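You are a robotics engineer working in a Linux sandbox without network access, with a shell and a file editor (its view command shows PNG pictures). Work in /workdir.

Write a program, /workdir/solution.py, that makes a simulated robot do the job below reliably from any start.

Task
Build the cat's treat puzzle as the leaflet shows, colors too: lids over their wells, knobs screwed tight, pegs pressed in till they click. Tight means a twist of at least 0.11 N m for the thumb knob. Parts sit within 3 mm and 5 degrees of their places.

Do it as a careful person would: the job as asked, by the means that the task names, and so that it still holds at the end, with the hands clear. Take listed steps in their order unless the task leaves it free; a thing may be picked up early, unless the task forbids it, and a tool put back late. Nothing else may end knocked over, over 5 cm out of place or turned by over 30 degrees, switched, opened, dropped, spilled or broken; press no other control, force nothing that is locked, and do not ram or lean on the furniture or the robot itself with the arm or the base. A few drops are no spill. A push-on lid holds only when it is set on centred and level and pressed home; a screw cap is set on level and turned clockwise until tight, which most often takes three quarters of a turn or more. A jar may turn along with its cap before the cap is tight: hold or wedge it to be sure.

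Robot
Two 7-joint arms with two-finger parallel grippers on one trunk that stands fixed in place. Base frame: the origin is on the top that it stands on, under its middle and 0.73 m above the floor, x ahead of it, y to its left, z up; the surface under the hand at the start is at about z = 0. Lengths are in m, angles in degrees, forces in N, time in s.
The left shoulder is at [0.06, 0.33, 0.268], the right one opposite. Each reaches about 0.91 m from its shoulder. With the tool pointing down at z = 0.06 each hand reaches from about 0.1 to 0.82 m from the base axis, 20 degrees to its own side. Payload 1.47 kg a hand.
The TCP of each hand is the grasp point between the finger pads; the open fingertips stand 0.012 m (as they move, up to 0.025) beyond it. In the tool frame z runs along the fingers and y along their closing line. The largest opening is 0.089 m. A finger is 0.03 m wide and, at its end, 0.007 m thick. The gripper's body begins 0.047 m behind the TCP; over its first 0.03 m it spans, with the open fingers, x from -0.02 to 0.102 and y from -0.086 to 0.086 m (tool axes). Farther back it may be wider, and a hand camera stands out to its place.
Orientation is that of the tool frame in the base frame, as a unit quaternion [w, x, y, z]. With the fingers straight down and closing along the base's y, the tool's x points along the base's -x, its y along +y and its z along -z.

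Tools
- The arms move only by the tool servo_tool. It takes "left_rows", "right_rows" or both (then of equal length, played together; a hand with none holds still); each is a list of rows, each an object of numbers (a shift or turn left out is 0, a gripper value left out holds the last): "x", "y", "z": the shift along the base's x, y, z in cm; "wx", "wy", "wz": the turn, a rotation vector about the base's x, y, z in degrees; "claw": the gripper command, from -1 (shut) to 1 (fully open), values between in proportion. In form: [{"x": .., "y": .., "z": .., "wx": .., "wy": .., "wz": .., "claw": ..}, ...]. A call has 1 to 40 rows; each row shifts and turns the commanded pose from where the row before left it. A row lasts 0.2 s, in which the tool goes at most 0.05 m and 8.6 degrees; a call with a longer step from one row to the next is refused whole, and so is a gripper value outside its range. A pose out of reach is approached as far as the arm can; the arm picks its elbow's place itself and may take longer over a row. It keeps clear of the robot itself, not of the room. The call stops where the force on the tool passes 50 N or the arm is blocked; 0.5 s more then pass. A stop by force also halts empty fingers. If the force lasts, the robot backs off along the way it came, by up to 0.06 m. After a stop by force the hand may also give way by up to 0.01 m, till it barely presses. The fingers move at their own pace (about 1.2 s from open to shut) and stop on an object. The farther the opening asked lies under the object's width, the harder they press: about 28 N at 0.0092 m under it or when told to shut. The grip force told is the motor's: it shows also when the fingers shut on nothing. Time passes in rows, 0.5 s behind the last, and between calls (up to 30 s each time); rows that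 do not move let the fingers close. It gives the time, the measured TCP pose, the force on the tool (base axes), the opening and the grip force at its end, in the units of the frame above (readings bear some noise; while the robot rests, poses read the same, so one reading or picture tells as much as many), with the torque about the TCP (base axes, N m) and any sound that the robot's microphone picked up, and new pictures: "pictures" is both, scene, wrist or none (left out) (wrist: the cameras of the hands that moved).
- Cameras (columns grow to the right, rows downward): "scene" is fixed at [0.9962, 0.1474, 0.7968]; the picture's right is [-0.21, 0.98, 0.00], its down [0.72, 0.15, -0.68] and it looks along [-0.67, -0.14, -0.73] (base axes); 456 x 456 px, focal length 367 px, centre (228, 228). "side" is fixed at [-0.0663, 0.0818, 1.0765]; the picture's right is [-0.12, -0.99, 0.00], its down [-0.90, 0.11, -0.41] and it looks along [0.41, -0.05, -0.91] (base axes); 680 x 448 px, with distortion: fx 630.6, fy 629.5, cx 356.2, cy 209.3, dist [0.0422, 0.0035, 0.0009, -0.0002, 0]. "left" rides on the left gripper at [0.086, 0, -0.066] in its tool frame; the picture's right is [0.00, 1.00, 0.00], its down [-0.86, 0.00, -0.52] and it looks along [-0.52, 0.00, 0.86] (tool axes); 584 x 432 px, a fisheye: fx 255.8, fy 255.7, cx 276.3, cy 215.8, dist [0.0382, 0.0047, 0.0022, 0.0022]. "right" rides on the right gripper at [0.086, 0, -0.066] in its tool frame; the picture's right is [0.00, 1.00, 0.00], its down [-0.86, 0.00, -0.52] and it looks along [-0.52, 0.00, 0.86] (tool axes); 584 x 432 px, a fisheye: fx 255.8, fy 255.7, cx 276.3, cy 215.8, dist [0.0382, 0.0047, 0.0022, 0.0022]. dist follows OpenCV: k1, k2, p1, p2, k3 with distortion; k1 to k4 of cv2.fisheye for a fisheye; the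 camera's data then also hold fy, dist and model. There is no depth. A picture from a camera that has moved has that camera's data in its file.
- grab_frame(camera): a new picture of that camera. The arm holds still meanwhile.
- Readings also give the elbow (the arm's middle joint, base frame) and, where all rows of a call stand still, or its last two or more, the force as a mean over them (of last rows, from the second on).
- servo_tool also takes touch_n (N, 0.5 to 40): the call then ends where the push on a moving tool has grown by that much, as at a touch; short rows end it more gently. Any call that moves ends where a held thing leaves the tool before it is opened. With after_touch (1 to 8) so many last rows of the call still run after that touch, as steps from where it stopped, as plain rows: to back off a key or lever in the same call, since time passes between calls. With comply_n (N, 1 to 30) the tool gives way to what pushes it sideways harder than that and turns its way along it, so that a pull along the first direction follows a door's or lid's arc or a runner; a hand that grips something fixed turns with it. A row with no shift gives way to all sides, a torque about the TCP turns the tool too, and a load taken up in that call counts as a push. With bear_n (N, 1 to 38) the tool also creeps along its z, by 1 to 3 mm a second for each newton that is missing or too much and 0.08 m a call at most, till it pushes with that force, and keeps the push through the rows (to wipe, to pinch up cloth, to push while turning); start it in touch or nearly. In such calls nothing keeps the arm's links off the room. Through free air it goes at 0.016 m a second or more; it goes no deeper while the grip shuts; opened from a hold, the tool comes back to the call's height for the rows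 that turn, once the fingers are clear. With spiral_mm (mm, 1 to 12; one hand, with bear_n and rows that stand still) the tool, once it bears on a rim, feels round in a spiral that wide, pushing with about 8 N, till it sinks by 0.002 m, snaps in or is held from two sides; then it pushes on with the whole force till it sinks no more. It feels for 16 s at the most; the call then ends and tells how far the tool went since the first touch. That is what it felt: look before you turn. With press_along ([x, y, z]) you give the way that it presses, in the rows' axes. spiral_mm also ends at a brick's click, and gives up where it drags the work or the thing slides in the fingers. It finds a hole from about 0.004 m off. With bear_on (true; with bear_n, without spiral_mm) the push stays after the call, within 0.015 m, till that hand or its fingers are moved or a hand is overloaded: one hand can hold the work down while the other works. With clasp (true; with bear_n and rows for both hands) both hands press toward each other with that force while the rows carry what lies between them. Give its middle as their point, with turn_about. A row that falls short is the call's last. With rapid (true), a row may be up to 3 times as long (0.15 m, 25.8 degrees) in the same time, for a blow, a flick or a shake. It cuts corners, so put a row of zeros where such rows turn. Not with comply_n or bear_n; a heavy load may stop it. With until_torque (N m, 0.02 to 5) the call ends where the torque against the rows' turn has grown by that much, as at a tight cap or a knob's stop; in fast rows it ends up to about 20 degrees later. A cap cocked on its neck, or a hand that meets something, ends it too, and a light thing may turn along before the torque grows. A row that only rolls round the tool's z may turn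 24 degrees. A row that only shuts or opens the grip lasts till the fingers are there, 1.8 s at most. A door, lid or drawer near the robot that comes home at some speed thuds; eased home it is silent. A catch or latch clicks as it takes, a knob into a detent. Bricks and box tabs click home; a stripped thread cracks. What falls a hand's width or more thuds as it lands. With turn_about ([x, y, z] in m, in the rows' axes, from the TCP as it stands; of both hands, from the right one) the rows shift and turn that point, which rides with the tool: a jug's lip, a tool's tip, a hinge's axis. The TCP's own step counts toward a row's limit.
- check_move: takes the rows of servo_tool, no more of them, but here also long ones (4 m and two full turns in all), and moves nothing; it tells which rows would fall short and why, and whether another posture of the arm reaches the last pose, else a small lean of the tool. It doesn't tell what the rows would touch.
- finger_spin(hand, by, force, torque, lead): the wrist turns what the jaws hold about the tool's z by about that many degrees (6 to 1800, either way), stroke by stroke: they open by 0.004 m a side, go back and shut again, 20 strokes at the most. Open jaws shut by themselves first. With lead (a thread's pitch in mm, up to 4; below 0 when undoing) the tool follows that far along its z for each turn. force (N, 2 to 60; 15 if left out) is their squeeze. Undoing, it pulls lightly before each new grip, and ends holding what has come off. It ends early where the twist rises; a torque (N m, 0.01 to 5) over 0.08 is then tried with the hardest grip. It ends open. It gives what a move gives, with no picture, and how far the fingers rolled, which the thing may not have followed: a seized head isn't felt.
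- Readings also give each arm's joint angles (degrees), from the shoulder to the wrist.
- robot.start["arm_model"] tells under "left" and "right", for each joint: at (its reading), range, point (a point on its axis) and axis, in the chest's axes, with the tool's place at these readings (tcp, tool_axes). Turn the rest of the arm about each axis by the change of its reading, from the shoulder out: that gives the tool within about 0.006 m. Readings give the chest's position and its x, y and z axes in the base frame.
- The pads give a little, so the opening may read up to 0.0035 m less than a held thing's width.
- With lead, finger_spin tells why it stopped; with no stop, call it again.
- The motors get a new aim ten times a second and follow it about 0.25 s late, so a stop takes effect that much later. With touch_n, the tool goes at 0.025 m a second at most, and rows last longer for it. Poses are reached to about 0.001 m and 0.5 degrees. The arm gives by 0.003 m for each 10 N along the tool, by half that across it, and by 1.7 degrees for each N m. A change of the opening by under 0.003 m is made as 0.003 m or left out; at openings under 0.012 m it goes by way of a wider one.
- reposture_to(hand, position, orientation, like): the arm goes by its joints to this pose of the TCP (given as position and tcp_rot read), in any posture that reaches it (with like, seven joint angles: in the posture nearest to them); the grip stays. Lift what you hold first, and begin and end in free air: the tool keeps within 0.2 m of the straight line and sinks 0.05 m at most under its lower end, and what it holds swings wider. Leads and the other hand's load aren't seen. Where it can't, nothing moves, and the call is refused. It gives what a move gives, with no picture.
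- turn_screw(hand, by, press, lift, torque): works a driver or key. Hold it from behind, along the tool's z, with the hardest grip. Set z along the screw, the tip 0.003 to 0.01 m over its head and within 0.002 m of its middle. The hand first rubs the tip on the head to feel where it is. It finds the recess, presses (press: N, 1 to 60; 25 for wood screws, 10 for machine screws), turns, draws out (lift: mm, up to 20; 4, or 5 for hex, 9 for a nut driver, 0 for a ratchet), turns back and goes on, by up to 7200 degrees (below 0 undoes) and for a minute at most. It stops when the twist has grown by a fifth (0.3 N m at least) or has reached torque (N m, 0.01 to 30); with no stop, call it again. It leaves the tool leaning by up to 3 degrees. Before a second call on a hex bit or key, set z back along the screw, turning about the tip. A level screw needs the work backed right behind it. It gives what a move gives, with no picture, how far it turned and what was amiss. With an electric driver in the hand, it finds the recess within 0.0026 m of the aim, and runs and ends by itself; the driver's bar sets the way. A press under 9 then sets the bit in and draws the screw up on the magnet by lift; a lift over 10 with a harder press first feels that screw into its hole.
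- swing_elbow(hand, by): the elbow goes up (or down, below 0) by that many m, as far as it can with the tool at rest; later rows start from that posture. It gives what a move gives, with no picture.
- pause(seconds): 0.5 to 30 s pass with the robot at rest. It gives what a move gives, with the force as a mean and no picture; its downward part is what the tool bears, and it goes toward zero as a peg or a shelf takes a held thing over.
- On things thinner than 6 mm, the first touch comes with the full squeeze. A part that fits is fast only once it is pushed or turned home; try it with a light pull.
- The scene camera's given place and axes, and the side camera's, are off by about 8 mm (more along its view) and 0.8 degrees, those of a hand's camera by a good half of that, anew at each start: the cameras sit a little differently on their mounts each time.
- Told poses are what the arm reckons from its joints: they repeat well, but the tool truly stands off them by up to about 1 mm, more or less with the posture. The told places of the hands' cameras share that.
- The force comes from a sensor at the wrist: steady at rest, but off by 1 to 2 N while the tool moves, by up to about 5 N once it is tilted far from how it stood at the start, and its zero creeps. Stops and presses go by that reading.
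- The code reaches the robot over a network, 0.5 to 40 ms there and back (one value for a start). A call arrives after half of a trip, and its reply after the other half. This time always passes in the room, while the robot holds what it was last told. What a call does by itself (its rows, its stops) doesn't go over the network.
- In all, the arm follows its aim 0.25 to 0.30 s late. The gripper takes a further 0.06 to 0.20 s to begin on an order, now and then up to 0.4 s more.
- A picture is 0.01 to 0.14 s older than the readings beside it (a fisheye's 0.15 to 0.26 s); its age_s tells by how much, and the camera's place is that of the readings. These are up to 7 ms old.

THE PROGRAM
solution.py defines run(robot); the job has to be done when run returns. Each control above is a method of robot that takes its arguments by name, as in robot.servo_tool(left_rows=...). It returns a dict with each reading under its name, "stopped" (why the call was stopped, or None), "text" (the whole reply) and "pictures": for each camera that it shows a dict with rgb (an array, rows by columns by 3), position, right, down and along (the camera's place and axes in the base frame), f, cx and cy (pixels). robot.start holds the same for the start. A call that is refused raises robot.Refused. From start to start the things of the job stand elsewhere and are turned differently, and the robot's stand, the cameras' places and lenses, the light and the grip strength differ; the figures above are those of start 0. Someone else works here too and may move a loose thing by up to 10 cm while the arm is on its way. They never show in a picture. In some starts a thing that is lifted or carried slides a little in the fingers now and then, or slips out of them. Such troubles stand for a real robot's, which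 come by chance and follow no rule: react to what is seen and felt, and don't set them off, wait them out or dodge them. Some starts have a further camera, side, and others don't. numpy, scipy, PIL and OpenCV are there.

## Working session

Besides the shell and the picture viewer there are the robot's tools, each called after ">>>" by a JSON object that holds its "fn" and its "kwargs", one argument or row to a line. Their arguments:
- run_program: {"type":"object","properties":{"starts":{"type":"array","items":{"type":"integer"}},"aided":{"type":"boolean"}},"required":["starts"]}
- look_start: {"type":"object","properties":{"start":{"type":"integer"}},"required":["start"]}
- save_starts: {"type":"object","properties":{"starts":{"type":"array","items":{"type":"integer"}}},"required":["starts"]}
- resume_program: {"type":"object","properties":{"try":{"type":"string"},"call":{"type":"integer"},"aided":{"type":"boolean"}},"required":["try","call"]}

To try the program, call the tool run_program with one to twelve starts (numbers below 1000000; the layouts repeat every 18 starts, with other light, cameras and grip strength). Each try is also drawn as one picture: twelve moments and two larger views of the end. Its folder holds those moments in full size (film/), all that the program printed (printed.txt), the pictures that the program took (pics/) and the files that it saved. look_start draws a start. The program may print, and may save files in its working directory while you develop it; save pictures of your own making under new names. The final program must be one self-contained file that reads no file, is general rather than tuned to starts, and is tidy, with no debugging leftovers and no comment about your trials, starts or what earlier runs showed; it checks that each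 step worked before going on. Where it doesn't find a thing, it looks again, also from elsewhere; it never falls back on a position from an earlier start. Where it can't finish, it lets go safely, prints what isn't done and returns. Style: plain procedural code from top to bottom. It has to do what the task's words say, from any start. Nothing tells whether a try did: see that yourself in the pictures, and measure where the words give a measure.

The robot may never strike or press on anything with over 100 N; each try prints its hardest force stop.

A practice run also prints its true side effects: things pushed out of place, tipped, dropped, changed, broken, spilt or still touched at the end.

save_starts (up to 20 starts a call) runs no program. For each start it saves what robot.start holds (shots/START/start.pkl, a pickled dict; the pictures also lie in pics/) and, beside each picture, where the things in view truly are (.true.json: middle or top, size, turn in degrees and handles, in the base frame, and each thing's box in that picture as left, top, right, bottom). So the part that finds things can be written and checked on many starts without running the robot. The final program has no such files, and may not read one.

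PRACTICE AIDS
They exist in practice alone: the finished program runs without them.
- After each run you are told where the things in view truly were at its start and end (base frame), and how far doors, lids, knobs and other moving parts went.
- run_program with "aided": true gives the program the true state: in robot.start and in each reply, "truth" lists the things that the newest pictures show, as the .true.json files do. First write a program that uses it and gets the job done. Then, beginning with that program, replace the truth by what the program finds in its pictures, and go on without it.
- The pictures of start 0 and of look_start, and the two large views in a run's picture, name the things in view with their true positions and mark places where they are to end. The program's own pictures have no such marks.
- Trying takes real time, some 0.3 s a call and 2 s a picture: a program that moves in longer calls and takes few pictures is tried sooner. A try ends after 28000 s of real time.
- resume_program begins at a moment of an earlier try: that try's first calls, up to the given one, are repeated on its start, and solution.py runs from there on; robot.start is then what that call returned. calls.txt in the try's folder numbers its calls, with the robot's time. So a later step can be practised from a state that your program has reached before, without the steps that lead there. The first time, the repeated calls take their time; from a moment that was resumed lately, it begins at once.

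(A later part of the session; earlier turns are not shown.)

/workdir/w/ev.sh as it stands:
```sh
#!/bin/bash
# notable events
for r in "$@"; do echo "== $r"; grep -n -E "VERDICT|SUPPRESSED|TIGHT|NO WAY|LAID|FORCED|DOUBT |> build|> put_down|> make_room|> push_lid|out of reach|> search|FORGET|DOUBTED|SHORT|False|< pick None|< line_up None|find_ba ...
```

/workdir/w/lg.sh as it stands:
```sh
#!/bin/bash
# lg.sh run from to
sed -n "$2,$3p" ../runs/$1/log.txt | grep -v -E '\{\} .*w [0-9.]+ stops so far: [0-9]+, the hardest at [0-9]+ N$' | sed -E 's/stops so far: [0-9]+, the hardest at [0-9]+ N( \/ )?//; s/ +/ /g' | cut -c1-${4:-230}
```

```bash
cd /workdir/w; cat src/40_parts.py src/45_find.py src/50_leaflet.py
```

```text
# ---------------------------------------------------------------- seeing the parts

def mat_pixels(view):
    """Pixels that show the mat, but for the few on parts that lie there."""
    grid = box_points((*(0.015 - MAT_HALF), 0.001), (*(MAT_HALF - 0.015), 0.001), 0.01)
    points = placed(state["board"], grid)
    points = points[np.linalg.norm(points - view["pose"][0], axis=1) < 0.4]
    pixels = pixels_of(view, points[in_sight(view, points, ground()[2:] + fixtures()[:3])])
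    return pixels[sampled(open_pixels(view), pixels) > 0.9]


def tints_of(view):
    """For each colour, how surely each pixel shows it (0 to 255). The blue mat sets the white balance."""
    if "tints" not in view:
        smooth = cv2.GaussianBlur(view["rgb"].astype(np.float32), (0, 0), 0.8) + 3
        r, b, light = np.log(smooth[..., 0] / smooth[..., 1]), np.log(smooth[..., 2] / smooth[..., 1]), smooth.mean(2)
        mat = mat_pixels(view)
        if len(mat) > 300:
            state["balance"][view["hand"]] = (np.median(sampled(r, mat)) + 0.2, np.median(sampled(b, mat)) - 0.165,
                                              np.percentile(sampled(light, mat), 75))
        red_cast, blue_cast, level = state["balance"][view["hand"]]
        r, b, light = r - red_cast, b - blue_cast, light / level
        rules = {"teal": (np.interp(light, (0.8, 1.4), (-0.45, -0.13)) - r, 0.04 - 0.2 * r - abs(b), 0.16 - abs(b)),
                 "green": (-0.14 - r, -0.23 - b),
                 "orange": (r - 0.40, -0.30 - b, r + 0.32 * b - 0.2, light - 0.3),
                 "red": (r - 0.42, b + 0.22, 0.42 - b),
                 "yellow": (-0.33 - r - b, r + 0.16, 0.02 - 0.32 * b - r, -0.28 - b),
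                 "blue": (b - 0.25, -0.04 - r, b + 0.6 * r - 0.11),
                 "purple": (b - 0.2, r - 0.02, b - 0.7 * r),
                 "white": (0.1 - abs(r), 0.1 - abs(b), (light - 0.42) / 3),
                 "brown": (r - 0.1, 0.02 - b, 0.56 - r, 1.5 * (r + 0.6 * b - 0.07), (0.95 - light) / 3),
                 "wood": (r - 0.04, -0.1 - b, 0.38 - r, b + 0.65)}
        view["tints"] = {name: np.clip(128 + 2040 * np.minimum.reduce(rule), 0, 255).astype(np.uint8)
                         for name, rule in rules.items()}
        view["glare"] = np.clip(10 * (smooth.max(2) - 235), 0, 204).astype(np.uint8)
        view["soft"] = cv2.GaussianBlur(view["rgb"].astype(np.float32), (0, 0), 0.6)
    return view["tints"]


def crosses(body, origin, points):
    """Whether the line of sight from the origin to each point passes through the body."""
    (position, rotation), half, is_round = body
    half = half - 0.0008
    start, ray = (origin - position) @ rotation, (points - origin) @ rotation + 1e-12
    first, second = (-half - start) / ray, (half - start) / ray
    enter, leave = np.minimum(first, second).max(1), np.maximum(first, second).min(1)
    if is_round:
        square = (ray[:, :2] ** 2).sum(1)
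        middle = -(ray[:, :2] @ start[:2]) / square
        spread = np.sqrt(np.maximum(middle ** 2 - (start[:2] @ start[:2] - half[0] ** 2) / square, 0))
        enter, leave = np.maximum(enter, middle - spread), np.minimum(leave, middle + spread)
    return np.maximum(enter, 0) < np.minimum(leave, 1)


def screens_for(view, part):
    """What can stand between the camera and the part, which may be another guess at a known one."""
    origin, middle = view["pose"][0], middle_of(part)
    unsure = [other for other in state["parts"]
              if other.get("doubted") or other["kind"] == part["kind"] and apart(other, part) < 0.017]
    bodies = ground()[1:] + obstacles(*unsure)
    for hand, (tool, opening) in view["hands"].items():
        boxes = hand_solids(tool, opening + 0.002)[:11 if hand == view["hand"] else None]
        bodies += [(pose, half + 0.001, False) for pose, half, _ in boxes]
    sight = np.linspace(origin, middle, 16)
    return [body for body in bodies if distance_to(body, sight).min() < 0.07]


def in_sight(view, points, screens):
    pixels = pixels_of(view, points)
    seen = (np.linalg.norm(pixels - [view["cx"], view["cy"]], axis=1) < 1.1 * view["f"])
    seen &= ((pixels > 3) & (pixels < np.array(view["rgb"].shape[1::-1]) - 4)).all(1)
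    for body in screens:
        seen &= ~crosses(body, view["pose"][0], points)
    return seen


def contour_of(view, part, screens):
    """The part's visible outlines and hole rims, as (colour, is a hole, points, outward normals)."""
    kind, pose = KINDS[part["kind"]], part["pose"]
    loops = [(colour, False, points) for colour, points in kind["pieces"]]
    above = (view["pose"][0] - middle_of(part)) @ pose[1][:, 2]
    loops += [(None, True, ring(radius) + centre) for centre, radius in kind["holes"]
              if above * np.sign(centre[2] - kind["middle"][2]) > 0.03]
    screens = screens + solids_of(part)
    contour = []
    for colour, is_hole, points in loops:
        pixels = pixels_of(view, placed(pose, points))
        hull = cv2.convexHull(pixels.astype(np.float32), returnPoints=False)[:, 0]
        hull = np.r_[hull, hull[0]]
        length = np.r_[0, np.cumsum(np.linalg.norm(np.diff(pixels[hull], axis=0), axis=1))]
        stops = np.linspace(0, length[-1], int(np.clip(length[-1] / 3, 10, 90)), endpoint=False)
        here, ahead = (np.stack([np.interp(stops + s, length, points[hull, k]) for k in range(3)], -1)
                       for s in (0.1, 0.3))
        normals = unit(pixels_of(view, placed(pose, ahead)) - pixels_of(view, placed(pose, here)))[:, ::-1] * [1, -1]
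        seen = in_sight(view, placed(pose, here), screens)
        contour.append((colour or part["colour"], is_hole, here[seen], normals[seen] * (-1 if is_hole else 1)))
    return [loop for loop in contour if len(loop[2])]


def edge_profiles(view, part, screens, offsets):
    """The contour's points, pixels and normals, and along each normal the slope and its trust as the part's edge."""
    tints, wider, found = tints_of(view), np.arange(offsets[0] - 2.5, offsets[-1] + 2.6, 0.5), []
    for colour, is_hole, points, normals in contour_of(view, part, screens):
        pixels = pixels_of(view, placed(part["pose"], points))
        lines = pixels[:, None] + wider[:, None] * normals[:, None]
        shades = sampled(view["soft"], lines)
        tint = np.maximum(sampled(tints[colour], lines), sampled(view["glare"], lines) * (colour in GLOSSY)) / 255
        change = (shades[:, 2:] - shades[:, :-2])[:, 4:-4]
        slope = np.maximum(-change.sum(2), 0) / 1.7 if is_hole else np.linalg.norm(change, axis=2)
        contrast = np.tanh(slope / (3 + 0.1 * shades[:, 5:-5].mean(2)))
        inside, outside = np.maximum(tint[:, :-10], tint[:, 2:-8]), np.minimum(tint[:, 8:-2], tint[:, 10:])
        trust = contrast * (0.25 + 0.75 * inside) * (1 if is_hole else 1 - 0.6 * outside)
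        found.append((points, pixels, normals, slope, trust))
    return [np.concatenate(column) for column in zip(*found)]


def common_shift(normals, trust, offsets):
    """How far along each normal the edge lies for that shift of the whole contour which suits most."""
    steps = np.arange(offsets[1], offsets[-1])
    shifts = np.stack(np.meshgrid(steps, steps), -1).reshape(-1, 2)
    shifts = shifts[np.linalg.norm(shifts, axis=1) <= offsets[-2]]
    broad = cv2.GaussianBlur(trust.astype(np.float32), (13, 1), 2.0)
    columns = np.round(2 * (shifts @ normals.T - offsets[0])).astype(int)
    support = broad[np.arange(len(normals)), columns].sum(1) * (1 - 0.1 * (shifts ** 2).sum(1) / offsets[-1] ** 2)
    return normals @ shifts[support.argmax()]


def contour_edges(view, part, screens, reach):
    """For each contour point the best edge along its normal: (points, edge pixels, normals, trust)."""
    offsets = np.arange(-reach - 0.5, reach + 0.6, 0.5)
    profiles = edge_profiles(view, part, screens, offsets)
    if not profiles:
        return np.zeros((0, 3)), np.zeros((0, 2)), np.zeros((0, 2)), np.zeros(0)
    points, pixels, normals, slope, trust = profiles
    trust = trust * (slope >= np.roll(slope, 1, 1)) * (slope >= np.roll(slope, -1, 1))
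    trust[:, [0, -1]] = 0
    expected = common_shift(normals, trust, offsets)[:, None] if reach > 3 else 0
    best = (trust * np.exp(-0.5 * ((offsets - expected) / 3) ** 2))[:, 1:-1].argmax(1) + 1
    rows = np.arange(len(best))
    before, peak, after = (slope[rows, best + k] for k in (-1, 0, 1))
    fine = np.clip(0.5 * (before - after) / np.minimum(before - 2 * peak + after, -1e-9), -1, 1)
    return points, pixels + (offsets[best] + 0.5 * fine)[:, None] * normals, normals, trust[rows, best]


def middle_of(part):
    return placed(part["pose"], KINDS[part["kind"]]["middle"])


def apart(first, second):
    return np.linalg.norm(middle_of(first) - middle_of(second))


def fitted(part, views, reaches=(8, 5, 3, 2), slack=(0.02, 0.02, 0.02, 30, 30, 30), axes=(UPRIGHT, UPRIGHT)):
    """The part moved till its contour lies on the pictures' edges, with the share that does as its score.

    slack tells how far its middle may be off and it may be turned, along the first and about the second axes.
    The evidence, unlike the score, grows with each detail that is expected and found.
    """
    middle = KINDS[part["kind"]]["middle"]
    start = (middle_of(part), part["pose"][1])
    stiffness = 1.5 / np.r_[slack[:3], np.radians(slack[3:])]
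    screens = [screens_for(view, part) for view in views]

    def pose_for(change):
        return chained(nudged(start, np.r_[axes[0] @ change[:3], axes[1] @ change[3:]]), (-middle, np.eye(3)))

    def misses(change):
        return np.concatenate([rim_errors(view, pose_for(change), found[:3]) for view, found in zip(views, edges)])

    change = np.zeros(6)
    for reach in reaches:
        edges = [contour_edges(view, dict(part, pose=pose_for(change)), bodies, reach)
                 for view, bodies in zip(views, screens)]
        trust = np.concatenate([found[3] for found in edges])
        for _ in range(4):
            errors = misses(change)
            slopes = np.stack([(misses(change + step) - errors) / 1e-5 for step in 1e-5 * np.eye(6)], 1)
            weights = trust ** 2 / (1 + (errors / (0.25 * reach)) ** 2)
            change = change - np.linalg.solve(slopes.T @ (weights[:, None] * slopes) + np.diag(stiffness ** 2),
                                              slopes.T @ (weights * errors) + stiffness ** 2 * change)
    agree = trust * np.exp(-0.5 * misses(change) ** 2)
    scores = [share.sum() / (len(share) + 10) for share in np.split(agree, np.cumsum([len(e[3]) for e in edges])[:-1])]
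    return dict(part, pose=pose_for(change), score=float(agree.sum() / (len(agree) + 10)), scores=scores,
                evidence=float((agree - LEAST_SCORE).sum()))


def turned(part, rotation):
    """The part turned about the middle of its coloured body, in its own axes."""
    heart = KINDS[part["kind"]]["heart"]
    return dict(part, pose=chained(part["pose"], (heart - rotation @ heart, rotation)))


def score_of(fit):
    return fit["score"]


def best_fit(part, views):
    """The best fit of the part and of those turns of it that look alike; a poor one may be of a part that leans."""
    turns = [UPRIGHT] + KINDS[part["kind"]]["alike"]
    if abs(part["pose"][1][2, 2]) < 0.7 and not part.get("ends_known"):
        turns += [rotation @ ON_HEAD for rotation in turns]
    fits = [fitted(turned(part, rotation), views, slack=(0.02, 0.02, 0.004, 10, 10, 30)) for rotation in turns]
    best = max(fits, key=lambda fit: fit["evidence"] + 2 * (fit is fits[0]))
    while len(views) > 1 and best["score"] < GOOD_SCORE:
        tilts = [np.zeros(3), *25 * np.eye(3), *-25 * np.eye(3)]
        leaning = max((fitted(turned(best, turn(tilt)), views) for tilt in tilts), key=score_of)
        if leaning["score"] < best["score"] + 0.04:
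            break
        best = leaning
    return best


def levelled(kind, rotation):
    """The nearest rotation at which such a part stands or lies level."""
    axis = rotation[:, 2]
    if abs(axis[2]) < 0.7 and KINDS[kind]["solids"][0][2]:
        return turn_onto(axis, axis * [1, 1, 0]) @ rotation
    axis = rotation[:, np.abs(rotation[2]).argmax()]
    return turn_onto(axis, axis * UP) @ rotation


def resting(kind, rotation, spot):
    """The pose of a part that is turned so and rests with its middle over a spot on the floor."""
    shape = KINDS[kind]
    return spot - rotation @ shape["middle"] * [1, 1, 0] - UP * (shape["outline"] @ rotation.T)[:, 2].min(), rotation


def fitted_across(part, view, axes, slack=(0.003, 0.003, 0.3, 0.3, 0.3)):
    """The part fitted to one picture, which tells its place across the line of sight but not its distance.

    The line of sight lies near the plane of the first and third of the axes. slack tells how far the part
    may be off across it, in and out of that plane, and turned about each axis.
    """
    sight = unit(middle_of(part) - view["pose"][0])
    across = unit(np.cross(axes[:, 1], sight))
    return fitted(part, [view], (8, 4, 3, 2), (*slack[:2], 0.00005, *slack[2:]),
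                  (np.array([across, np.cross(sight, across), sight]).T, axes))


def share_seen(view, part):
    points = placed(part["pose"], KINDS[part["kind"]]["outline"])
    return in_sight(view, points, screens_for(view, part)).mean()


# ---------------------------------------------------------------- finding the parts

def floor_under(point):
    """The height of the table, the mat or the base under the point."""
    tops = [(body[0][0][2] + body[1][2], body) for body in ground()]
    return max(top for top, body in tops if distance_to(body, np.array([[*point[:2], top - 0.001]]))[0] < 0)


def leans_at(point):
    """The tilts that a part may have here: none, or outward over an edge of the mat nearby."""
    local = placed(inverse(state["board"]), point)[:2]
    leans = [np.eye(3)]
    for k in np.flatnonzero(np.abs(np.abs(local) - MAT_HALF) < 0.03):
        leans.append(turn(15 * np.sign(local[k]) * np.cross(UP, state["board"][1][:, k])))
    return leans


def paint_body(mask, view, part, value=1):
    for _, points in KINDS[part["kind"]]["body"]:
        paint_hull(mask, view, placed(part["pose"], points), value)


def overlap(view, part, mask, usable):
    """How well the part's coloured body covers a mask, where the picture is usable."""
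    drawn = np.zeros(mask.shape, np.uint8)
    paint_body(drawn, view, part)
    x, y, width, height = cv2.boundingRect(drawn)
    window = np.s_[max(y - 5, 0):y + height + 5, max(x - 5, 0):x + width + 5]
    drawn, mask = (drawn[window] > 0) & usable[window], mask[window] > 0
    return (drawn & mask).sum() / ((drawn | mask).sum() + 20)


def guesses_at(view, pixel, kind, colour, rest, yaws):
    """The ways in which such a part could rest with the middle of its coloured body at this pixel."""
    shape = KINDS[kind]
    height = (rest @ shape["heart"])[2] - (shape["outline"] @ rest.T)[:, 2].min()
    spot = points_at_height(view, pixel, state["board"][0][2] + height)
    for k, lean in enumerate(leans_at(spot)):
        floor = state["board"][0][2] - 0.002 if k else floor_under(spot)
        for yaw in yaws:
            rotation = lean @ turn(0, 0, yaw) @ rest
            position = points_at_height(view, pixel, floor + height) - rotation @ shape["heart"]
            yield {"kind": kind, "colour": colour, "pose": (position, rotation)}


def varied(guesses, count):
    """The first few guesses whose orientations differ clearly."""
    chosen = []
    for guess in guesses:
        if len(chosen) < count and all(turn_apart(guess["pose"], other["pose"]) > 14 for other in chosen):
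            chosen.append(guess)
    return chosen


def in_work_area(point):
    x, y, _ = placed(inverse(state["board"]), point)
    return -MAT_HALF[0] - 0.09 < x < MAT_HALF[0] + 0.19 and -MAT_HALF[1] - 0.2 < y < MAT_HALF[1] + 0.09


def merit(part):
    return part["score"] + 0.3 * part["cover"]


def candidates_in(view, kind, colour, fallen):
    """Unknown parts of this kind and colour that the picture shows; fallen ones may lie in any way."""
    shape, usable = KINDS[kind], open_pixels(view)
    mask = (np.any([tints_of(view)[tint or colour] > 128 for tint, _ in shape["body"]], 0) & usable).astype(np.uint8)
    mask = cv2.morphologyEx(cv2.morphologyEx(mask, cv2.MORPH_OPEN, np.ones((2, 2))), cv2.MORPH_CLOSE, np.ones((3, 3)))
    for part in state["parts"]:
        if not part.get("doubted"):
            paint_body(mask, view, part, 0)
    mask = cv2.morphologyEx(mask, cv2.MORPH_OPEN, np.ones((3, 3)))
    _, labels, stats, centres = cv2.connectedComponentsWithStats(mask)
    standing = fixtures()[2:4] + fixtures()[7:]
    found = []
    for k in 1 + np.argsort(-stats[1:, cv2.CC_STAT_AREA])[:25]:
        spot = points_at_height(view, centres[k], state["board"][0][2] + shape["height"] / 3)
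        distance = np.linalg.norm(spot - view["pose"][0])
        size = stats[k, cv2.CC_STAT_AREA] * (distance / view["f"]) ** 2 / shape["area"]
        if not (0.15 < size < 4 and distance < 0.5 and in_work_area(spot) and in_sight(view, spot[None], standing)[0]):
            continue
        blob = np.argwhere(labels == k)[:, ::-1].astype(float)
        spread = np.linalg.svd(blob - centres[k], full_matrices=False)
        lengthwise = spread[2][0] * spread[1][0] / np.sqrt(len(blob))
        seeds = [centres[k]] + ([centres[k] + lengthwise, centres[k] - lengthwise] if size > 1.3 else [])
        fits = []
        for rest in shape["rests"][:None if fallen else 1]:
            guesses = [guess for seed in seeds for guess in guesses_at(view, seed, kind, colour, *rest)]
            for guess in guesses:
                guess["cover"] = overlap(view, guess, mask, usable)
            guesses = sorted((guess for guess in guesses if guess["cover"] > 0.2), key=lambda guess: -guess["cover"])
            fits += [fitted(guess, [view], (8, 4, 2), (0.02, 0.02, 0.002, 4, 4, 30))
                     for guess in varied(guesses, 12 if kind == "drum" else 6)]
        for fit in fits:
            fit["cover"] = overlap(view, fit, mask, usable)
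        found += sorted(fits, key=merit)[-1:]
    return [part for part in found if part["cover"] > 0.3 and part["score"] > 0.2]


def loose_parts(kind, colour):
    return [part for part in state["parts"] if (part["kind"], part["colour"]) == (kind, colour) and "seat" not in part]


def forget(part):
    state["parts"] = [other for other in state["parts"] if other is not part]


def missing(kind, colour):
    sure = [part for part in state["parts"] if (part["kind"], part["colour"]) == (kind, colour)
            and not part.get("doubted")]
    return KINDS[kind]["colours"].count(colour) - len(sure)


def convincing(fit):
    return fit["score"] > LEAST_SCORE and min(sorted(fit["scores"])[-2:]) > 0.7 * LEAST_SCORE


def take_stock(views, fallen=False):
    """Looks for all missing parts in the pictures, and enters those that fit in two of them or more."""
    for kind, colour in dict.fromkeys((kind, colour) for kind in KINDS for colour in KINDS[kind]["colours"]):
        if missing(kind, colour) <= 0:
            continue
        doubted = [part for part in loose_parts(kind, colour) if part.get("doubted")]
        guesses = sorted((part for view in views for part in candidates_in(view, kind, colour, fallen)),
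                         key=merit, reverse=True)
        seen, fits = [], []
        for part in [dict(part, cover=0.3) for part in doubted] + guesses:
            if len(seen) < 8 and sum(apart(part, other) < 0.015 for other in seen) < 2 + len(doubted):
                seen.append(part)
                showing = sorted((view for view in views if share_seen(view, part) > 0.5),
                                 key=lambda view: np.linalg.norm(view["pose"][0] - middle_of(part)))
                fits += [best_fit(part, showing[:3])] if len(showing) > 1 else []
        for fit in sorted(fits, key=merit, reverse=True):
            taken = any(distance_to(body, middle_of(fit)[None])[0] < 0.002
                        for part in state["parts"] if not part.get("doubted") for body in solids_of(part))
            if missing(kind, colour) > 0 and convincing(fit) and not taken:
                doubted.sort(key=lambda part: apart(part, fit))
                if doubted:
                    forget(doubted.pop(0))
                state["parts"].append({key: fit[key] for key in ("kind", "colour", "pose", "score")})


def doubt(part):
    """Marks a part that is not where it was seen last."""
    part["doubted"] = True
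    state["lost at"] = middle_of(part)


def notice(view, but):
    """Checks the other loose parts near the camera against a new picture, and doubts those that have gone."""
    for part in state["parts"]:
        if "seat" in part or part is but or part.get("doubted") or part["score"] < GOOD_SCORE:
            continue
        if np.linalg.norm(middle_of(part) - view["pose"][0]) < 0.3 and share_seen(view, part) > 0.7:
            if fitted(part, [view], (4, 2), (0.002, 0.002, 0.001, 3, 3, 5))["score"] < 0.6 * LEAST_SCORE:
                doubt(part)


def look_at(hand, target, distance, **options):
    """A picture of the target from a handy viewpoint, or None."""
    for farther, pitches in ((0.0, options.pop("pitches", (-20, 0, 15))), (0.06, (-35, -10, 25)), (0.14, (-35, 0, 25))):
        for pose in viewpoints(hand, target, distance + farther, pitches=pitches, **options)[:3]:
            if travel(hand, pose):
                return shoot(hand)
    return None


def tour(hand):
    """Pictures of the hand's end of the board."""
    spots = [(-0.12, 0.22), (-0.06, 0.40), (0.13, 0.38), (0.10, 0.20)]
    views = [look_at(hand, placed(state["board"], (x, SIDE[hand] * y, 0)), 0.27, pitches=(-25,)) for x, y in spots]
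    return [view for view in views if view is not None]


def survey():
    """Calibrates both cameras and finds the board and the parts; tells whether that worked."""
    views = []
    for hand in HANDS:
        park(OTHER[hand])
        calibration = calibrate(hand)
        if calibration is None:
            return False
        state["base"], pictures = calibration
        state["board"] = shifted(state["base"], -UP * BASE_THICKNESS)
        if hand == "right" and not find_board(hand):
            return False
        views += pictures[::2] + tour(hand)
    take_stock(views)
    state["surveyed"] = True
    return True


# ---------------------------------------------------------------- the leaflet

def plan_colours(view, leaflet):
    """Red and blue against green at each cup well and peg hole of the leaflet's plan, or None."""
    cell = 0.0005
    heights, sideways = np.meshgrid(np.arange(-0.02, 0.15, cell), np.arange(-0.22, 0.02, cell), indexing="ij")
    pixels = pixels_of(view, placed(leaflet, np.stack([0 * heights, sideways, heights], -1)))
    flat = np.log(cv2.GaussianBlur(sampled(view["rgb"], pixels), (0, 0), 1.5) + 5)
    half = np.round(BASE[0] * PLAN_SCALE / cell).astype(int)
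    pattern = np.pad(np.ones(2 * half, np.float32), 8)
    matches = cv2.matchTemplate(np.abs(flat[..., 0] - flat[..., 2]).clip(0, 0.6), pattern, cv2.TM_CCOEFF_NORMED)
    if matches.max() < 0.6:
        return None
    middle = np.array(np.unravel_index(matches.argmax(), matches.shape)) + half + 8
    spots = np.round(middle + np.array(CUP_WELLS + PEG_HOLES) * PLAN_SCALE / cell).astype(int)
    shades = flat[spots[:, 0], spots[:, 1]]
    return shades[:, [0, 2]] - shades[:, [1]]


def read_leaflet(hand):
    """The colour for each cup well and the kind for each peg hole, or None."""
    park(OTHER[hand])
    leaflet = chained(state["board"], (LEAFLET_FOOT, turn(0, LEAFLET_LEAN, 0)))
    poses = [pose for distance in (0.20, 0.24, 0.28)
             for pose in viewpoints(hand, placed(leaflet, PLAN_MIDDLE), distance, pitches=(0, 15))
             if pose[1] @ CAMERA_AXIS @ leaflet[1][:, 0] > 0.6]
    for pose in poses[:6]:
        colours = plan_colours(shoot(hand), leaflet) if travel(hand, pose) else None
        if colours is not None:
            cups, pegs = colours[:3], colours[3:, 0]
            order = np.argsort(pegs)
            blue, red, yellow = np.argmin(cups[:, 0]), np.argmax(cups[:, 0]), np.argmin(cups[:, 1])
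            if len({blue, red, yellow}) == 3 and pegs[order[2]] - pegs[order[1]] > 0.2:
                return ([{blue: "blue", red: "red", yellow: "yellow"}[k] for k in range(3)],
                        ["tall peg" if k in order[:2] else "short peg" for k in range(4)])
    return None


def step_for(kind, xy, z, engage, stop=0.0, colour=None, after=()):
    """A step: the part, its seat on the base, how far over the seat it begins to engage and stops sliding freely,
    and the steps that it rests on."""
    return {"kind": kind, "colour": colour or KINDS[kind]["colours"][0], "seat": (np.array([*xy, z]), turn(0, 0, 90)),
            "engage": engage, "stop": stop, "after": after, "done": False}


def steps_for(cup_colours, peg_kinds):
    """The leaflet's steps in their order."""
    lids = [step_for("lid", xy, 0, STUD_HEIGHT) for xy in LID_WELLS]
    knobs = [step_for("knob", xy, KNOB_SEAT, STUD_HEIGHT - KNOB_SEAT, THREAD_START - KNOB_SEAT, after=[lid])
             for xy, lid in zip(STUDS, lids)]
    cups = [step_for("cup", xy, -WELL_DEPTH, WELL_DEPTH, colour=colour) for xy, colour in zip(CUP_WELLS, cup_colours)]
    pegs = [step_for(kind, xy, -TENON, TENON, CLICK_TRAVEL) for kind in ("short peg", "tall peg")
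            for xy, wanted in zip(PEG_HOLES, peg_kinds) if wanted == kind]
    posts = [step_for("post", xy, -WELL_DEPTH, WELL_DEPTH) for xy in SOCKETS]
    drum = step_for("drum", np.mean(SOCKETS, axis=0), FORK_FLOOR - WELL_DEPTH + AXLE_RADIUS - AXLE_HEIGHT,
                    FORK_DEPTH + COLLAR_RADIUS - AXLE_RADIUS, after=posts)
    return lids + knobs + cups + pegs + posts + [drum]
```

```bash
cd /workdir/w; cat dev_log.py; ./ev.sh 021_start8; ls ../runs/021_start8
```

```text
# ---- development logging
import pickle,time,traceback,os,re
def tilt_of(a): return angle_between(a,UP)
np.set_printoptions(precision=4,suppress=True,linewidth=200)
LOG=open('log.txt','w');DEPTH=[0];NCALL=[0];VIEWS=[];TRUTH=[None]
def L(*a):
    LOG.write(f"{NCALL[0]:4d} {state['reading']['time']:6.1f} "+'  '*DEPTH[0]+' '.join(str(x) for x in a)+'\n');LOG.flush()
def brief(x):
    if isinstance(x,dict):
        if 'rgb' in x: return f"view{x.get('n')}"
        if 'use' in x: return f"<{x['use']} w{x['width']} c{x['cost']:.2f} room{x.get('room',0)*1000:.1f} op{x.get('opening',0):.3f}>"
        if 'engage' in x: return f"<step {x['kind']} {x['colour']} {x['seat'][0]}>"
        if 'kind' in x: return f"<{x['colour']} {x['kind']} {middle_of(x)} tilt{tilt_of(x['pose'][1][:,2]):.1f} yaw{heading(x['pose'][1][:,0]):.1f}>"
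    if isinstance(x,tuple) and len(x)==2 and getattr(x[1],'shape',0)==(3,3): return f"[{x[0]} tilt{180-tilt_of(x[1][:,2]):.1f} yaw{heading(-x[1][:,0]):.1f}]"
    if isinstance(x,(list,tuple)): return '('+','.join(brief(y) for y in x)+')'
    return str(x)
def logged(name,after=None):
    f=globals()[name]
    def g(*a,**k):
        t=time.process_time();L('>',name,brief(a));DEPTH[0]+=1
        try: r=f(*a,**k)
        finally: DEPTH[0]-=1
        L('<',name,brief(r),f'cpu{time.process_time()-t:.1f}',after(*a) if after else '');return r
    globals()[name]=g
def brieflog(name,after):
    f=globals()[name]
    def g(*a,**k):
        r=f(*a,**k);s=after(r,*a,**k)
        if s: L(name,s)
        return r
    globals()[name]=g
_command=command
def command(name,**a):
    r=_command(name,**a);NCALL[0]+=1
    h=a.get('hand') or ('left' if 'left_rows' in a else 'right')
    extra=[l for l in r['text'].split('\n') if not l.startswith(('left_','right_','time','chest','truth','stops so far')) and 'joints allow' not in l]
    if 'truth' in r: TRUTH[0]=r['truth']
    o={k:v for k,v in a.items() if 'rows' not in k}
    if name not in('grab_frame','pause','check_move'):
        J=reading(h,'joint angles');E=easy_joints(h,tool_pose(h));open('joints.txt','a').write(f"{NCALL[0]} {h} {J.round().tolist()} easy {E is not None and E.round().tolist()} elbow {reading(h,'elbow').round(2).tolist()} {brief(tool_pose(h))}\n")
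    if name not in('grab_frame','pause','check_move') and (o or r['stopped'] or len(extra)>0):
        L('*',name,h,o,tool_pose(h)[0],'F',reading(h,'contact_force'),'w',opening_of(h),' / '.join(extra)[:420].replace('the force on the tool changed by as much as was asked; the commanded pose now lies on the row\'s line, as far along as the tool got','TOUCH'))
    return r
_shoot=shoot
def shoot(hand):
    v=_shoot(hand);v['n']=len(VIEWS);VIEWS.append(0)
    d={k:x for k,x in v.items() if k!='rgb'};d['truth']=TRUTH[0];d['call']=NCALL[0];d['rgb']=cv2.imencode('.png',v['rgb'])[1]
    pickle.dump((d,{k:x for k,x in state.items() if k not in('robot','reading','faults','steps')}),open(f"view{v['n']}.pkl",'wb'));L('shoot',hand,v['n']);return v
def gripinfo(h,*a):
    p=state['held'].get(h)
    if p is None: return ''
    return f"grip {p['grip'][0]*1000} axis {p['grip'][1][:,2]} x {p['grip'][1][:,0]}"
for n in('build','pick','hand_over','put_down','set_in','line_up','lower_in','search','read_leaflet','survey','screw_tight','press_home','sits_right','find_base_again','lift'): logged(n)
brieflog('route',lambda r,h,g,o:f'TIGHT {h} {r[0]*1000:.1f} top {r[1][0][0][2]:.2f}' if r[0]<0.006 else '')
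brieflog('doubt',lambda r,p:'DOUBT '+brief(p))
logged('close_on',gripinfo)
brieflog('measure_grip',lambda r,h,v:f"{r} {gripinfo(h)}")
brieflog('measure_base',lambda r,v:f"{r} {state['base'][0]} {turn_between(np.eye(3),state['base'][1]).round(2)}")
brieflog('best_grasp',lambda r,h,p,*a,**k:f"{h} {brief(p)} {brief(r)} "+(brief(chained(p['pose'],r['pose'])) if r else ''))
brieflog('confirmed',lambda r,p,v:f"{r} {brief(p)}")
brieflog('travel',lambda r,h,g,*a:'' if r else f"SHORT {h} {brief(g)} {brief(tool_pose(h))} {reading(h,'joint angles')}")
brieflog('height_over',lambda r,h,g:f'{r*1000:.1f}')
logged('push')
_play=play
def play(h,rows,**o):
    r=_play(h,rows,**o)
    if sys._getframe(1).f_code.co_name=='push': L('p',tool_pose(h)[0],reading(h,'contact_force'))
    return r
_fitted=fitted
def fitted(part,views,*a,**k):
    r=_fitted(part,views,*a,**k);c=sys._getframe(1).f_code.co_name
    if c in('fitted_across','sits_right','confirmed') or c=='best_fit' and sys._getframe(2).f_code.co_name in('confirmed','sits_right'):
        L('fit',c,np.round(r['scores'],2),round(r['evidence']),'moved',((middle_of(r)-middle_of(part))*1000).round(1),turn_between(part['pose'][1],r['pose'][1]).round(1))
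    return r
import sys
_fit_rims=fit_rims
def fit_rims(views,pose,rims,usable,*a):
    r=_fit_rims(views,pose,rims,usable,*a)
    L('rims',[len(e[0]) for e in r[1]],'of',[int((sampled(m,pixels_of(v,placed(r[0],rims[0])))>.99).sum()) for v,m in zip(views,usable)]);return r
_forget=forget
def forget(p): L('FORGET',brief(p));_forget(p)
_take_stock=take_stock
def take_stock(views,fallen=False):
    before=list(state['parts']);_take_stock(views,fallen)
    for p in state['parts']:
        if not any(p is q for q in before): L('FOUND',brief(p),round(p['score'],2))
        if p.get('doubted'): L('DOUBTED',brief(p))
class _Sup:
    def __init__(s,*e): s.e=e
    def __enter__(s): pass
    def __exit__(s,t,v,tb):
        if t and issubclass(t,s.e): L('SUPPRESSED',''.join(traceback.format_exception(t,v,tb))[-700:]);return True
import types
contextlib=types.SimpleNamespace(suppress=_Sup)
NAMES={'treat cup':'cup','swivel lid':'lid','forked post':'post','tipping drum':'drum','tall peg':'tall peg','short peg':'short peg','thumb knob':'knob'}
HIGH={'lid':.040,'knob':.057,'cup':.039,'short peg':.047,'tall peg':.056,'post':.070,'drum':.096}
STEPS=[]
_steps_for=steps_for
def verdict():
    T=command('grab_frame',camera='scene').get('truth')
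    if not T: return
    base=state['base'];bad=[]
    for s in STEPS:
        c=[t for t in T if NAMES.get(t['name'])==s['kind']]
        if not c: bad.append(s['kind']+' unseen');continue
        want=placed(chained(base,s['seat']),KINDS[s['kind']]['middle']);want[2]=HIGH[s['kind']]
        t=min(c,key=lambda t:np.linalg.norm(want-t['centre']));e=(t['centre']-want)*1000
        dy=wrapped(t['yaw']-heading(base[1][:,0])-90,180) if s['kind'] in('lid','post','drum') else 0
        if np.abs(e[:2]).max()>2.5 or abs(e[2])>1.3 or t['tilt']>3.5 or abs(dy)>3.5: bad.append(f"{s['kind']} {e.round(1)} tilt{t['tilt']} dy{dy:.0f}")
    L('VERDICT','OK' if not bad and all(s['done'] for s in STEPS) else 'BAD',bad,[s['kind'] for s in STEPS if not s['done']])
START=int((re.findall(r'start(\d+)',os.getcwd()) or [0])[-1])
MODE=START//100 if 900<=START<1600 else 0
ONLY={10:('lid','knob'),11:('cup',),12:('post','drum'),13:('short peg','tall peg'),14:('lid','knob','cup'),15:None if START%2 else ('lid','knob')}.get(MODE)
RNG=np.random.default_rng(START);DROPPED=[]
def steps_for(*a):
    STEPS[:]=[s for s in _steps_for(*a) if ONLY is None or s['kind'] in ONLY];L('PLAN',a)
    if MODE==14: upset()
    return list(STEPS)
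_go=go
def go(hand,goal,opening=None):
    p=state['held'].get(hand)
    key=(CURRENT[0],sys._getframe(2).f_code.co_name)
    if MODE and MODE<14 and p is not None and key[1]!='put_down' and DROPPED.count(key)<1 and (MODE!=9 or not any(k[0]==key[0] for k in DROPPED)):
        DROPPED.append(key)
        if RNG.random()<((0.3 if 'peg' in p['kind'] else 0.6) if MODE==9 else 0.7 if 'peg' in p['kind'] or key[1]=='hand_over' else 1):
            rows=rows_through([tool_pose(hand),*route(hand,goal,opening)[1]],0.025,7.0);k=RNG.integers(len(rows))
            rows[k]['claw']=claw_for(p['width']+0.008);play(hand,rows[:k+3]);L('FORCED DROP',brief(follow(hand)));set_opening(hand,0);return 'dropped'
    r=_go(hand,goal,opening)
    if r=='no clear way': L('NO WAY',hand,brief(goal))
    return r
CURRENT=[None]
_build=build
def build(step): CURRENT[0]=id(step);return _build(step)
_grasps_of=grasps_of
def lay(part):
    s=KINDS[part['kind']]
    return [grasp_at(r,tip,s['width'],'tip',0,way) for way in ring(1.0,count=24) for r,tip in slanting_grasps(s,way,30)]
def stand_on_head(part):
    s=KINDS[part['kind']];d=unit(-part['pose'][1][2]*[1,1,0])
    return [grasp_at(ON_HEAD@r,ON_HEAD@tip+s['height']*UP,s['width'],'tip',0,UP) for r,tip in slanting_grasps(s,ON_HEAD@d,60)]
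def force(part,step,gen):
    global grasps_of
    grasps_of=gen;c=choice_for(part,step);g=None
    if c: park(OTHER[c[1]]);g=pick(c[1],part,step,c[2])
    grasps_of=_grasps_of
    if g: put_down(c[1],step);L('LAID',brief(part))
    return g
def upset():
    S={s['kind']:s for s in STEPS}
    for kind in('knob','cup'):
        n=0
        for p in [p for p in state['parts'] if p['kind']==kind]:
            if n<2 and force(p,S[kind],lay):
                if n==0: force(p,S[kind],stand_on_head)
                n+=1;state['lost at']=middle_of(p);forget(p);search()
_run=run
def run(robot):
    try: _run(robot);verdict()
    except Exception: L(traceback.format_exc());print(traceback.format_exc())
    L('CWD',os.getcwd(),'maxrss',__import__('resource').getrusage(0).ru_maxrss//1024)
for n in('make_room','close_lid','push_lid'): logged(n)
brieflog('swing_of',lambda r,l,v:f"{r}")
_close_lids=close_lids
def close_lids():
    if MODE==15 and all(s['done'] for s in STEPS):
        for p in [p for p in state['parts'] if p['kind']=='lid']:
            h='left' if middle_of(p)[1]>0 else 'right';park(OTHER[h]);push_lid(h,p,RNG.choice([-1,1])*RNG.uniform(6,20 if START%2 else 40));set_base(state['base'])
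    return _close_lids()
== 021_start8
97: 89 161.5 > build (<step lid teal [ 0.002 -0.015 0. ]>)
   116: 99 178.5 > put_down (right,<step lid teal [ 0.002 -0.015 0. ]>)
276: 186 617.4 > build (<step cup red [-0.062 0.1 -0.014]>)
   297: 199 646.2 > put_down (left,<step cup red [-0.062 0.1 -0.014]>)
401: 253 726.7 > build (<step cup blue [-0.062 -0.06 -0.014]
   422: 265 748.3 > put_down (left,<step cup blue [-0.062 -0.06 -0.014]>)
478: 295 795.4 > build (<step short peg orange [ 0.072 -0.12
   486: 299 803.9 doubt DOUBT <green tall peg [ 0.5546 -0.229 0.0154] tilt104.2 yaw58.1>
   487: 299 803.9 confirmed False <orange short peg [ 0.4345 -0.2129 0.017 ] tilt90.0 yaw-12.8>
   488: 299 803.9 < pick None  
   489: 299 803.9 > search ()
   492: 307 814.6 FORGET <green tall peg [ 0.5546 -0.229 0.0154] tilt104.2 yaw58.1>
   516: 319 834.9 > put_down (right,<step short peg orange [ 0.072 -0.12 -0.012]>)
747: 481 1079.9 > build (<step tall peg green [ 0.005 -0.12 
   750: 481 1079.9 > make_room (<step tall peg green [ 0.005 -0.12 -0.012]>)
   751: 481 1079.9 < make_room False  
   752: 481 1079.9 < build False  
929: 565 1193.7 > build (<step tall peg green [ 0.005 -0.12 
   932: 565 1193.7 > make_room (<step tall peg green [ 0.005 -0.12 -0.012]>)
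   933: 565 1193.7 < make_room False  
   934: 565 1193.7 < build False  
   947: 573 1207.8 VERDICT BAD ['tall peg [67.6 81.1 0. ] tilt1 dy0'] ['tall peg']
calls.txt
film
film.png
joints.txt
log.txt
pics
printed.txt
solution.py
view0.pkl
view1.pkl
view10.pkl
view100.pkl
view101.pkl
view102.pkl
view11.pkl
view12.pkl
view13.pkl
view14.pkl
view15.pkl
view16.pkl
view17.pkl
view18.pkl
view19.pkl
view2.pkl
view20.pkl
view21.pkl
view22.pkl
view23.pkl
view24.pkl
view25.pkl
view26.pkl
view27.pkl
view28.pkl
view29.pkl
view3.pkl
view30.pkl
view31.pkl
view32.pkl
view33.pkl
view34.pkl
view35.pkl
view36.pkl
view37.pkl
view38.pkl
view39.pkl
view4.pkl
view40.pkl
view41.pkl
view42.pkl
view43.pkl
view44.pkl
view45.pkl
view46.pkl
view47.pkl
view48.pkl
view49.pkl
view5.pkl
view50.pkl
view51.pkl
view52.pkl
view53.pkl
view54.pkl
view55.pkl
view56.pkl
view57.pkl
view58.pkl
view59.pkl
view6.pkl
view60.pkl
view61.pkl
view62.pkl
view63.pkl
view64.pkl
view65.pkl
view66.pkl
view67.pkl
view68.pkl
view69.pkl
view7.pkl
view70.pkl
view71.pkl
view72.pkl
view73.pkl
view74.pkl
view75.pkl
view76.pkl
view77.pkl
view78.pkl
view79.pkl
view8.pkl
view80.pkl
view81.pkl
view82.pkl
view83.pkl
view84.pkl
view85.pkl
view86.pkl
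view87.pkl
view88.pkl
view89.pkl
view9.pkl
view90.pkl
view91.pkl
view92.pkl
view93.pkl
view94.pkl
view95.pkl
view96.pkl
view97.pkl
view98.pkl
view99.pkl
```

```bash
cd /workdir/w; grep -n -E "tall peg" ../runs/021_start8/log.txt | cut -c1-220 | head -40; ./lg.sh 021_start8 489 496; ./lg.sh 021_start8 747 752; cat t78.py; cat sets.py | head -60
```

```text
41:  59   93.6   FOUND <green tall peg [ 0.4136 -0.1404  0.0179] tilt89.8 yaw90.8> 0.66
42:  59   93.6   FOUND <green tall peg [ 0.5546 -0.229   0.0154] tilt104.2 yaw58.1> 0.69
49:  62  118.0 < read_leaflet ((red,yellow,blue),(tall peg,short peg,short peg,tall peg)) cpu0.2 
50:  62  118.0 PLAN (['red', 'yellow', 'blue'], ['tall peg', 'short peg', 'short peg', 'tall peg'])
486: 299  803.9     doubt DOUBT <green tall peg [ 0.5546 -0.229   0.0154] tilt104.2 yaw58.1>
492: 307  814.6     FORGET <green tall peg [ 0.5546 -0.229   0.0154] tilt104.2 yaw58.1>
493: 307  814.6     FOUND <green tall peg [ 0.5853 -0.1813  0.0078] tilt90.5 yaw56.8> 0.54
679: 431 1002.9 > build (<step tall peg green [ 0.072 -0.04  -0.012]>)
680: 431 1002.9   best_grasp right <green tall peg [ 0.4136 -0.1404  0.0179] tilt89.8 yaw90.8> <pass w0.018 c1.08 room4.4 op0.030> [[ 0.4081 -0.1462  0.0392] tilt15.0 yaw-179.2]
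681: 431 1002.9   best_grasp right <green tall peg [ 0.5853 -0.1813  0.0078] tilt90.5 yaw56.8> None 
682: 431 1002.9   best_grasp left <green tall peg [ 0.5853 -0.1813  0.0078] tilt90.5 yaw56.8> None 
683: 431 1002.9   > pick (right,<green tall peg [ 0.4136 -0.1404  0.0179] tilt89.8 yaw90.8>,<step tall peg green [ 0.072 -0.04  -0.012]>,<pass w0.018 c1.08 room4.4 op0.030>)
688: 435 1015.2     confirmed True <green tall peg [ 0.4137 -0.1408  0.017 ] tilt90.0 yaw90.7>
689: 435 1015.2     best_grasp right <green tall peg [ 0.4137 -0.1408  0.017 ] tilt90.0 yaw90.7> <pass w0.018 c0.31 room6.8 op0.030> [[ 0.4082 -0.1408  0.037 ] tilt0.0 yaw-179.3]
694: 438 1018.7     confirmed True <green tall peg [ 0.4137 -0.1405  0.0172] tilt90.0 yaw90.5>
695: 438 1018.7     best_grasp right <green tall peg [ 0.4137 -0.1405  0.0172] tilt90.0 yaw90.5> <pass w0.018 c0.26 room7.0 op0.030> [[ 0.4082 -0.1406  0.0372] tilt0.0 yaw-179.5]
696: 438 1018.7     > close_on (right,<green tall peg [ 0.4137 -0.1405  0.0172] tilt90.0 yaw90.5>,<pass w0.018 c0.26 room7.0 op0.030>)
710: 450 1039.3     > close_on (left,<green tall peg [ 0.3803 -0.2314  0.081 ] tilt34.9 yaw165.0>,<build w0.018 c0.00 room0.0 op0.032>)
714: 458 1053.1   > set_in (left,<step tall peg green [ 0.072 -0.04  -0.012]>)
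715: 458 1053.1     > line_up (left,<step tall peg green [ 0.072 -0.04  -0.012]>)
723: 464 1060.8     > lower_in (left,[[ 0.072 -0.04  -0.012] tilt180.0 yaw-15.0],<step tall peg green [ 0.072 -0.04  -0.012]>)
730: 467 1065.1     > press_home (left,<green tall peg [0.4374 0.0092 0.0556] tilt0.1 yaw164.8>)
747: 481 1079.9 > build (<step tall peg green [ 0.005 -0.12  -0.012]>)
748: 481 1079.9   best_grasp right <green tall peg [ 0.5853 -0.1813  0.0078] tilt90.5 yaw56.8> None 
749: 481 1079.9   best_grasp left <green tall peg [ 0.5853 -0.1813  0.0078] tilt90.5 yaw56.8> None 
750: 481 1079.9   > make_room (<step tall peg green [ 0.005 -0.12  -0.012]>)
929: 565 1193.7 > build (<step tall peg green [ 0.005 -0.12  -0.012]>)
930: 565 1193.7   best_grasp right <green tall peg [ 0.5853 -0.1813  0.0078] tilt90.5 yaw56.8> None 
931: 565 1193.7   best_grasp left <green tall peg [ 0.5853 -0.1813  0.0078] tilt90.5 yaw56.8> None 
932: 565 1193.7   > make_room (<step tall peg green [ 0.005 -0.12  -0.012]>)
947: 573 1207.8 VERDICT BAD ['tall peg [67.6 81.1  0. ] tilt1 dy0'] ['tall peg']
 299 803.9 > search ()
 304 811.4 shoot right 62
 307 814.6 shoot right 63
 307 814.6 FORGET <green tall peg [ 0.5546 -0.229 0.0154] tilt104.2 yaw58.1>
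 307 814.6 FOUND <green tall peg [ 0.5853 -0.1813 0.0078] tilt90.5 yaw56.8> 0.54
 307 814.6 < search None cpu1.2 
 307 814.6 best_grasp right <orange short peg [ 0.4345 -0.2129 0.017 ] tilt90.0 yaw-12.8> <move w0.05 c2.02 room6.8 op0.062> [[ 0.4237 -0.2104 0.0347] tilt0.0 yaw167.2]
 307 814.6 best_grasp right <orange short peg [ 0.3455 -0.3675 0.0126] tilt73.0 yaw178.7> <pass w0.018 c0.90 room5.3 op0.030> [[ 0.3451 -0.3864 0.0298] tilt17.0 yaw-91.1]
 481 1079.9 > build (<step tall peg green [ 0.005 -0.12 -0.012]>)
 481 1079.9 best_grasp right <green tall peg [ 0.5853 -0.1813 0.0078] tilt90.5 yaw56.8> None 
 481 1079.9 best_grasp left <green tall peg [ 0.5853 -0.1813 0.0078] tilt90.5 yaw56.8> None 
 481 1079.9 > make_room (<step tall peg green [ 0.005 -0.12 -0.012]>)
 481 1079.9 < make_room False cpu0.0 
 481 1079.9 < build False cpu2.9 
from sets import *
import sys
v=loadview(sys.argv[1],int(sys.argv[2]));asat(v)
im=np.full((700,1200,3),255,np.uint8)
def px(p): l=placed(inverse(state['board']),p);return (int(600-l[1]*1100),int(380-l[0]*1100))
for b in ground()[1:]+fixtures():
    P=placed(b[0],box_points(-b[1],b[1],1));cv2.polylines(im,[cv2.convexHull(np.array([px(p) for p in P]))],True,(0,0,0))
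for p in state['parts']:
    for c,P in KINDS[p['kind']]['pieces']: cv2.polylines(im,[cv2.convexHull(np.array([px(q) for q in placed(p['pose'],P)]))],True,(0,150,0) if 'seat' in p else (255,0,0))
    if 'seat' not in p: cv2.putText(im,p['kind'],px(middle_of(p)),0,0.4,(0,0,255));print(p['kind'],middle_of(p),round(tilt_of(p['pose'][1][:,2])))
save(im)
from lib import *
import re
RUNS=['011_start0']+[f'013_start{s}' for s in (1,2,4,5,6,8,10,12)]
def pairs(run,kind=None):
    """(view numbers) used in each confirmed / sits_right call"""
    out=[];cur=[];k=None
    for l in open(f'../runs/{run}/log.txt'):
        if '> pick' in l or '> sits_right' in l:
            cur=[];k=re.search(r'<\w+ ([a-z ]+?) \[',l).group(1);mid=np.array(re.search(r'\[(.*?)\]',l).group(1).split(),float);what='pick' if 'pick' in l else 'sit'
        elif ' shoot ' in l and k: cur.append(int(l.split()[-1]))
        elif k and ('< pick' in l or '< sits_right' in l):
            if len(cur)>=2 and (kind is None or kind in k): out.append((what,k,mid,cur[:2]))
            k=None
    return out
def true_part(v,kind,mid):
    c=[t for t in v['truth'] if NAMES.get(t['name'])==kind]
    if not c: return None,None
    t=min(c,key=lambda t:np.linalg.norm(mid-t['centre']))
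    p=min([p for p in state['parts'] if p['kind']==kind],key=lambda p:np.linalg.norm(middle_of(p)-t['centre']))
    return p,t
```

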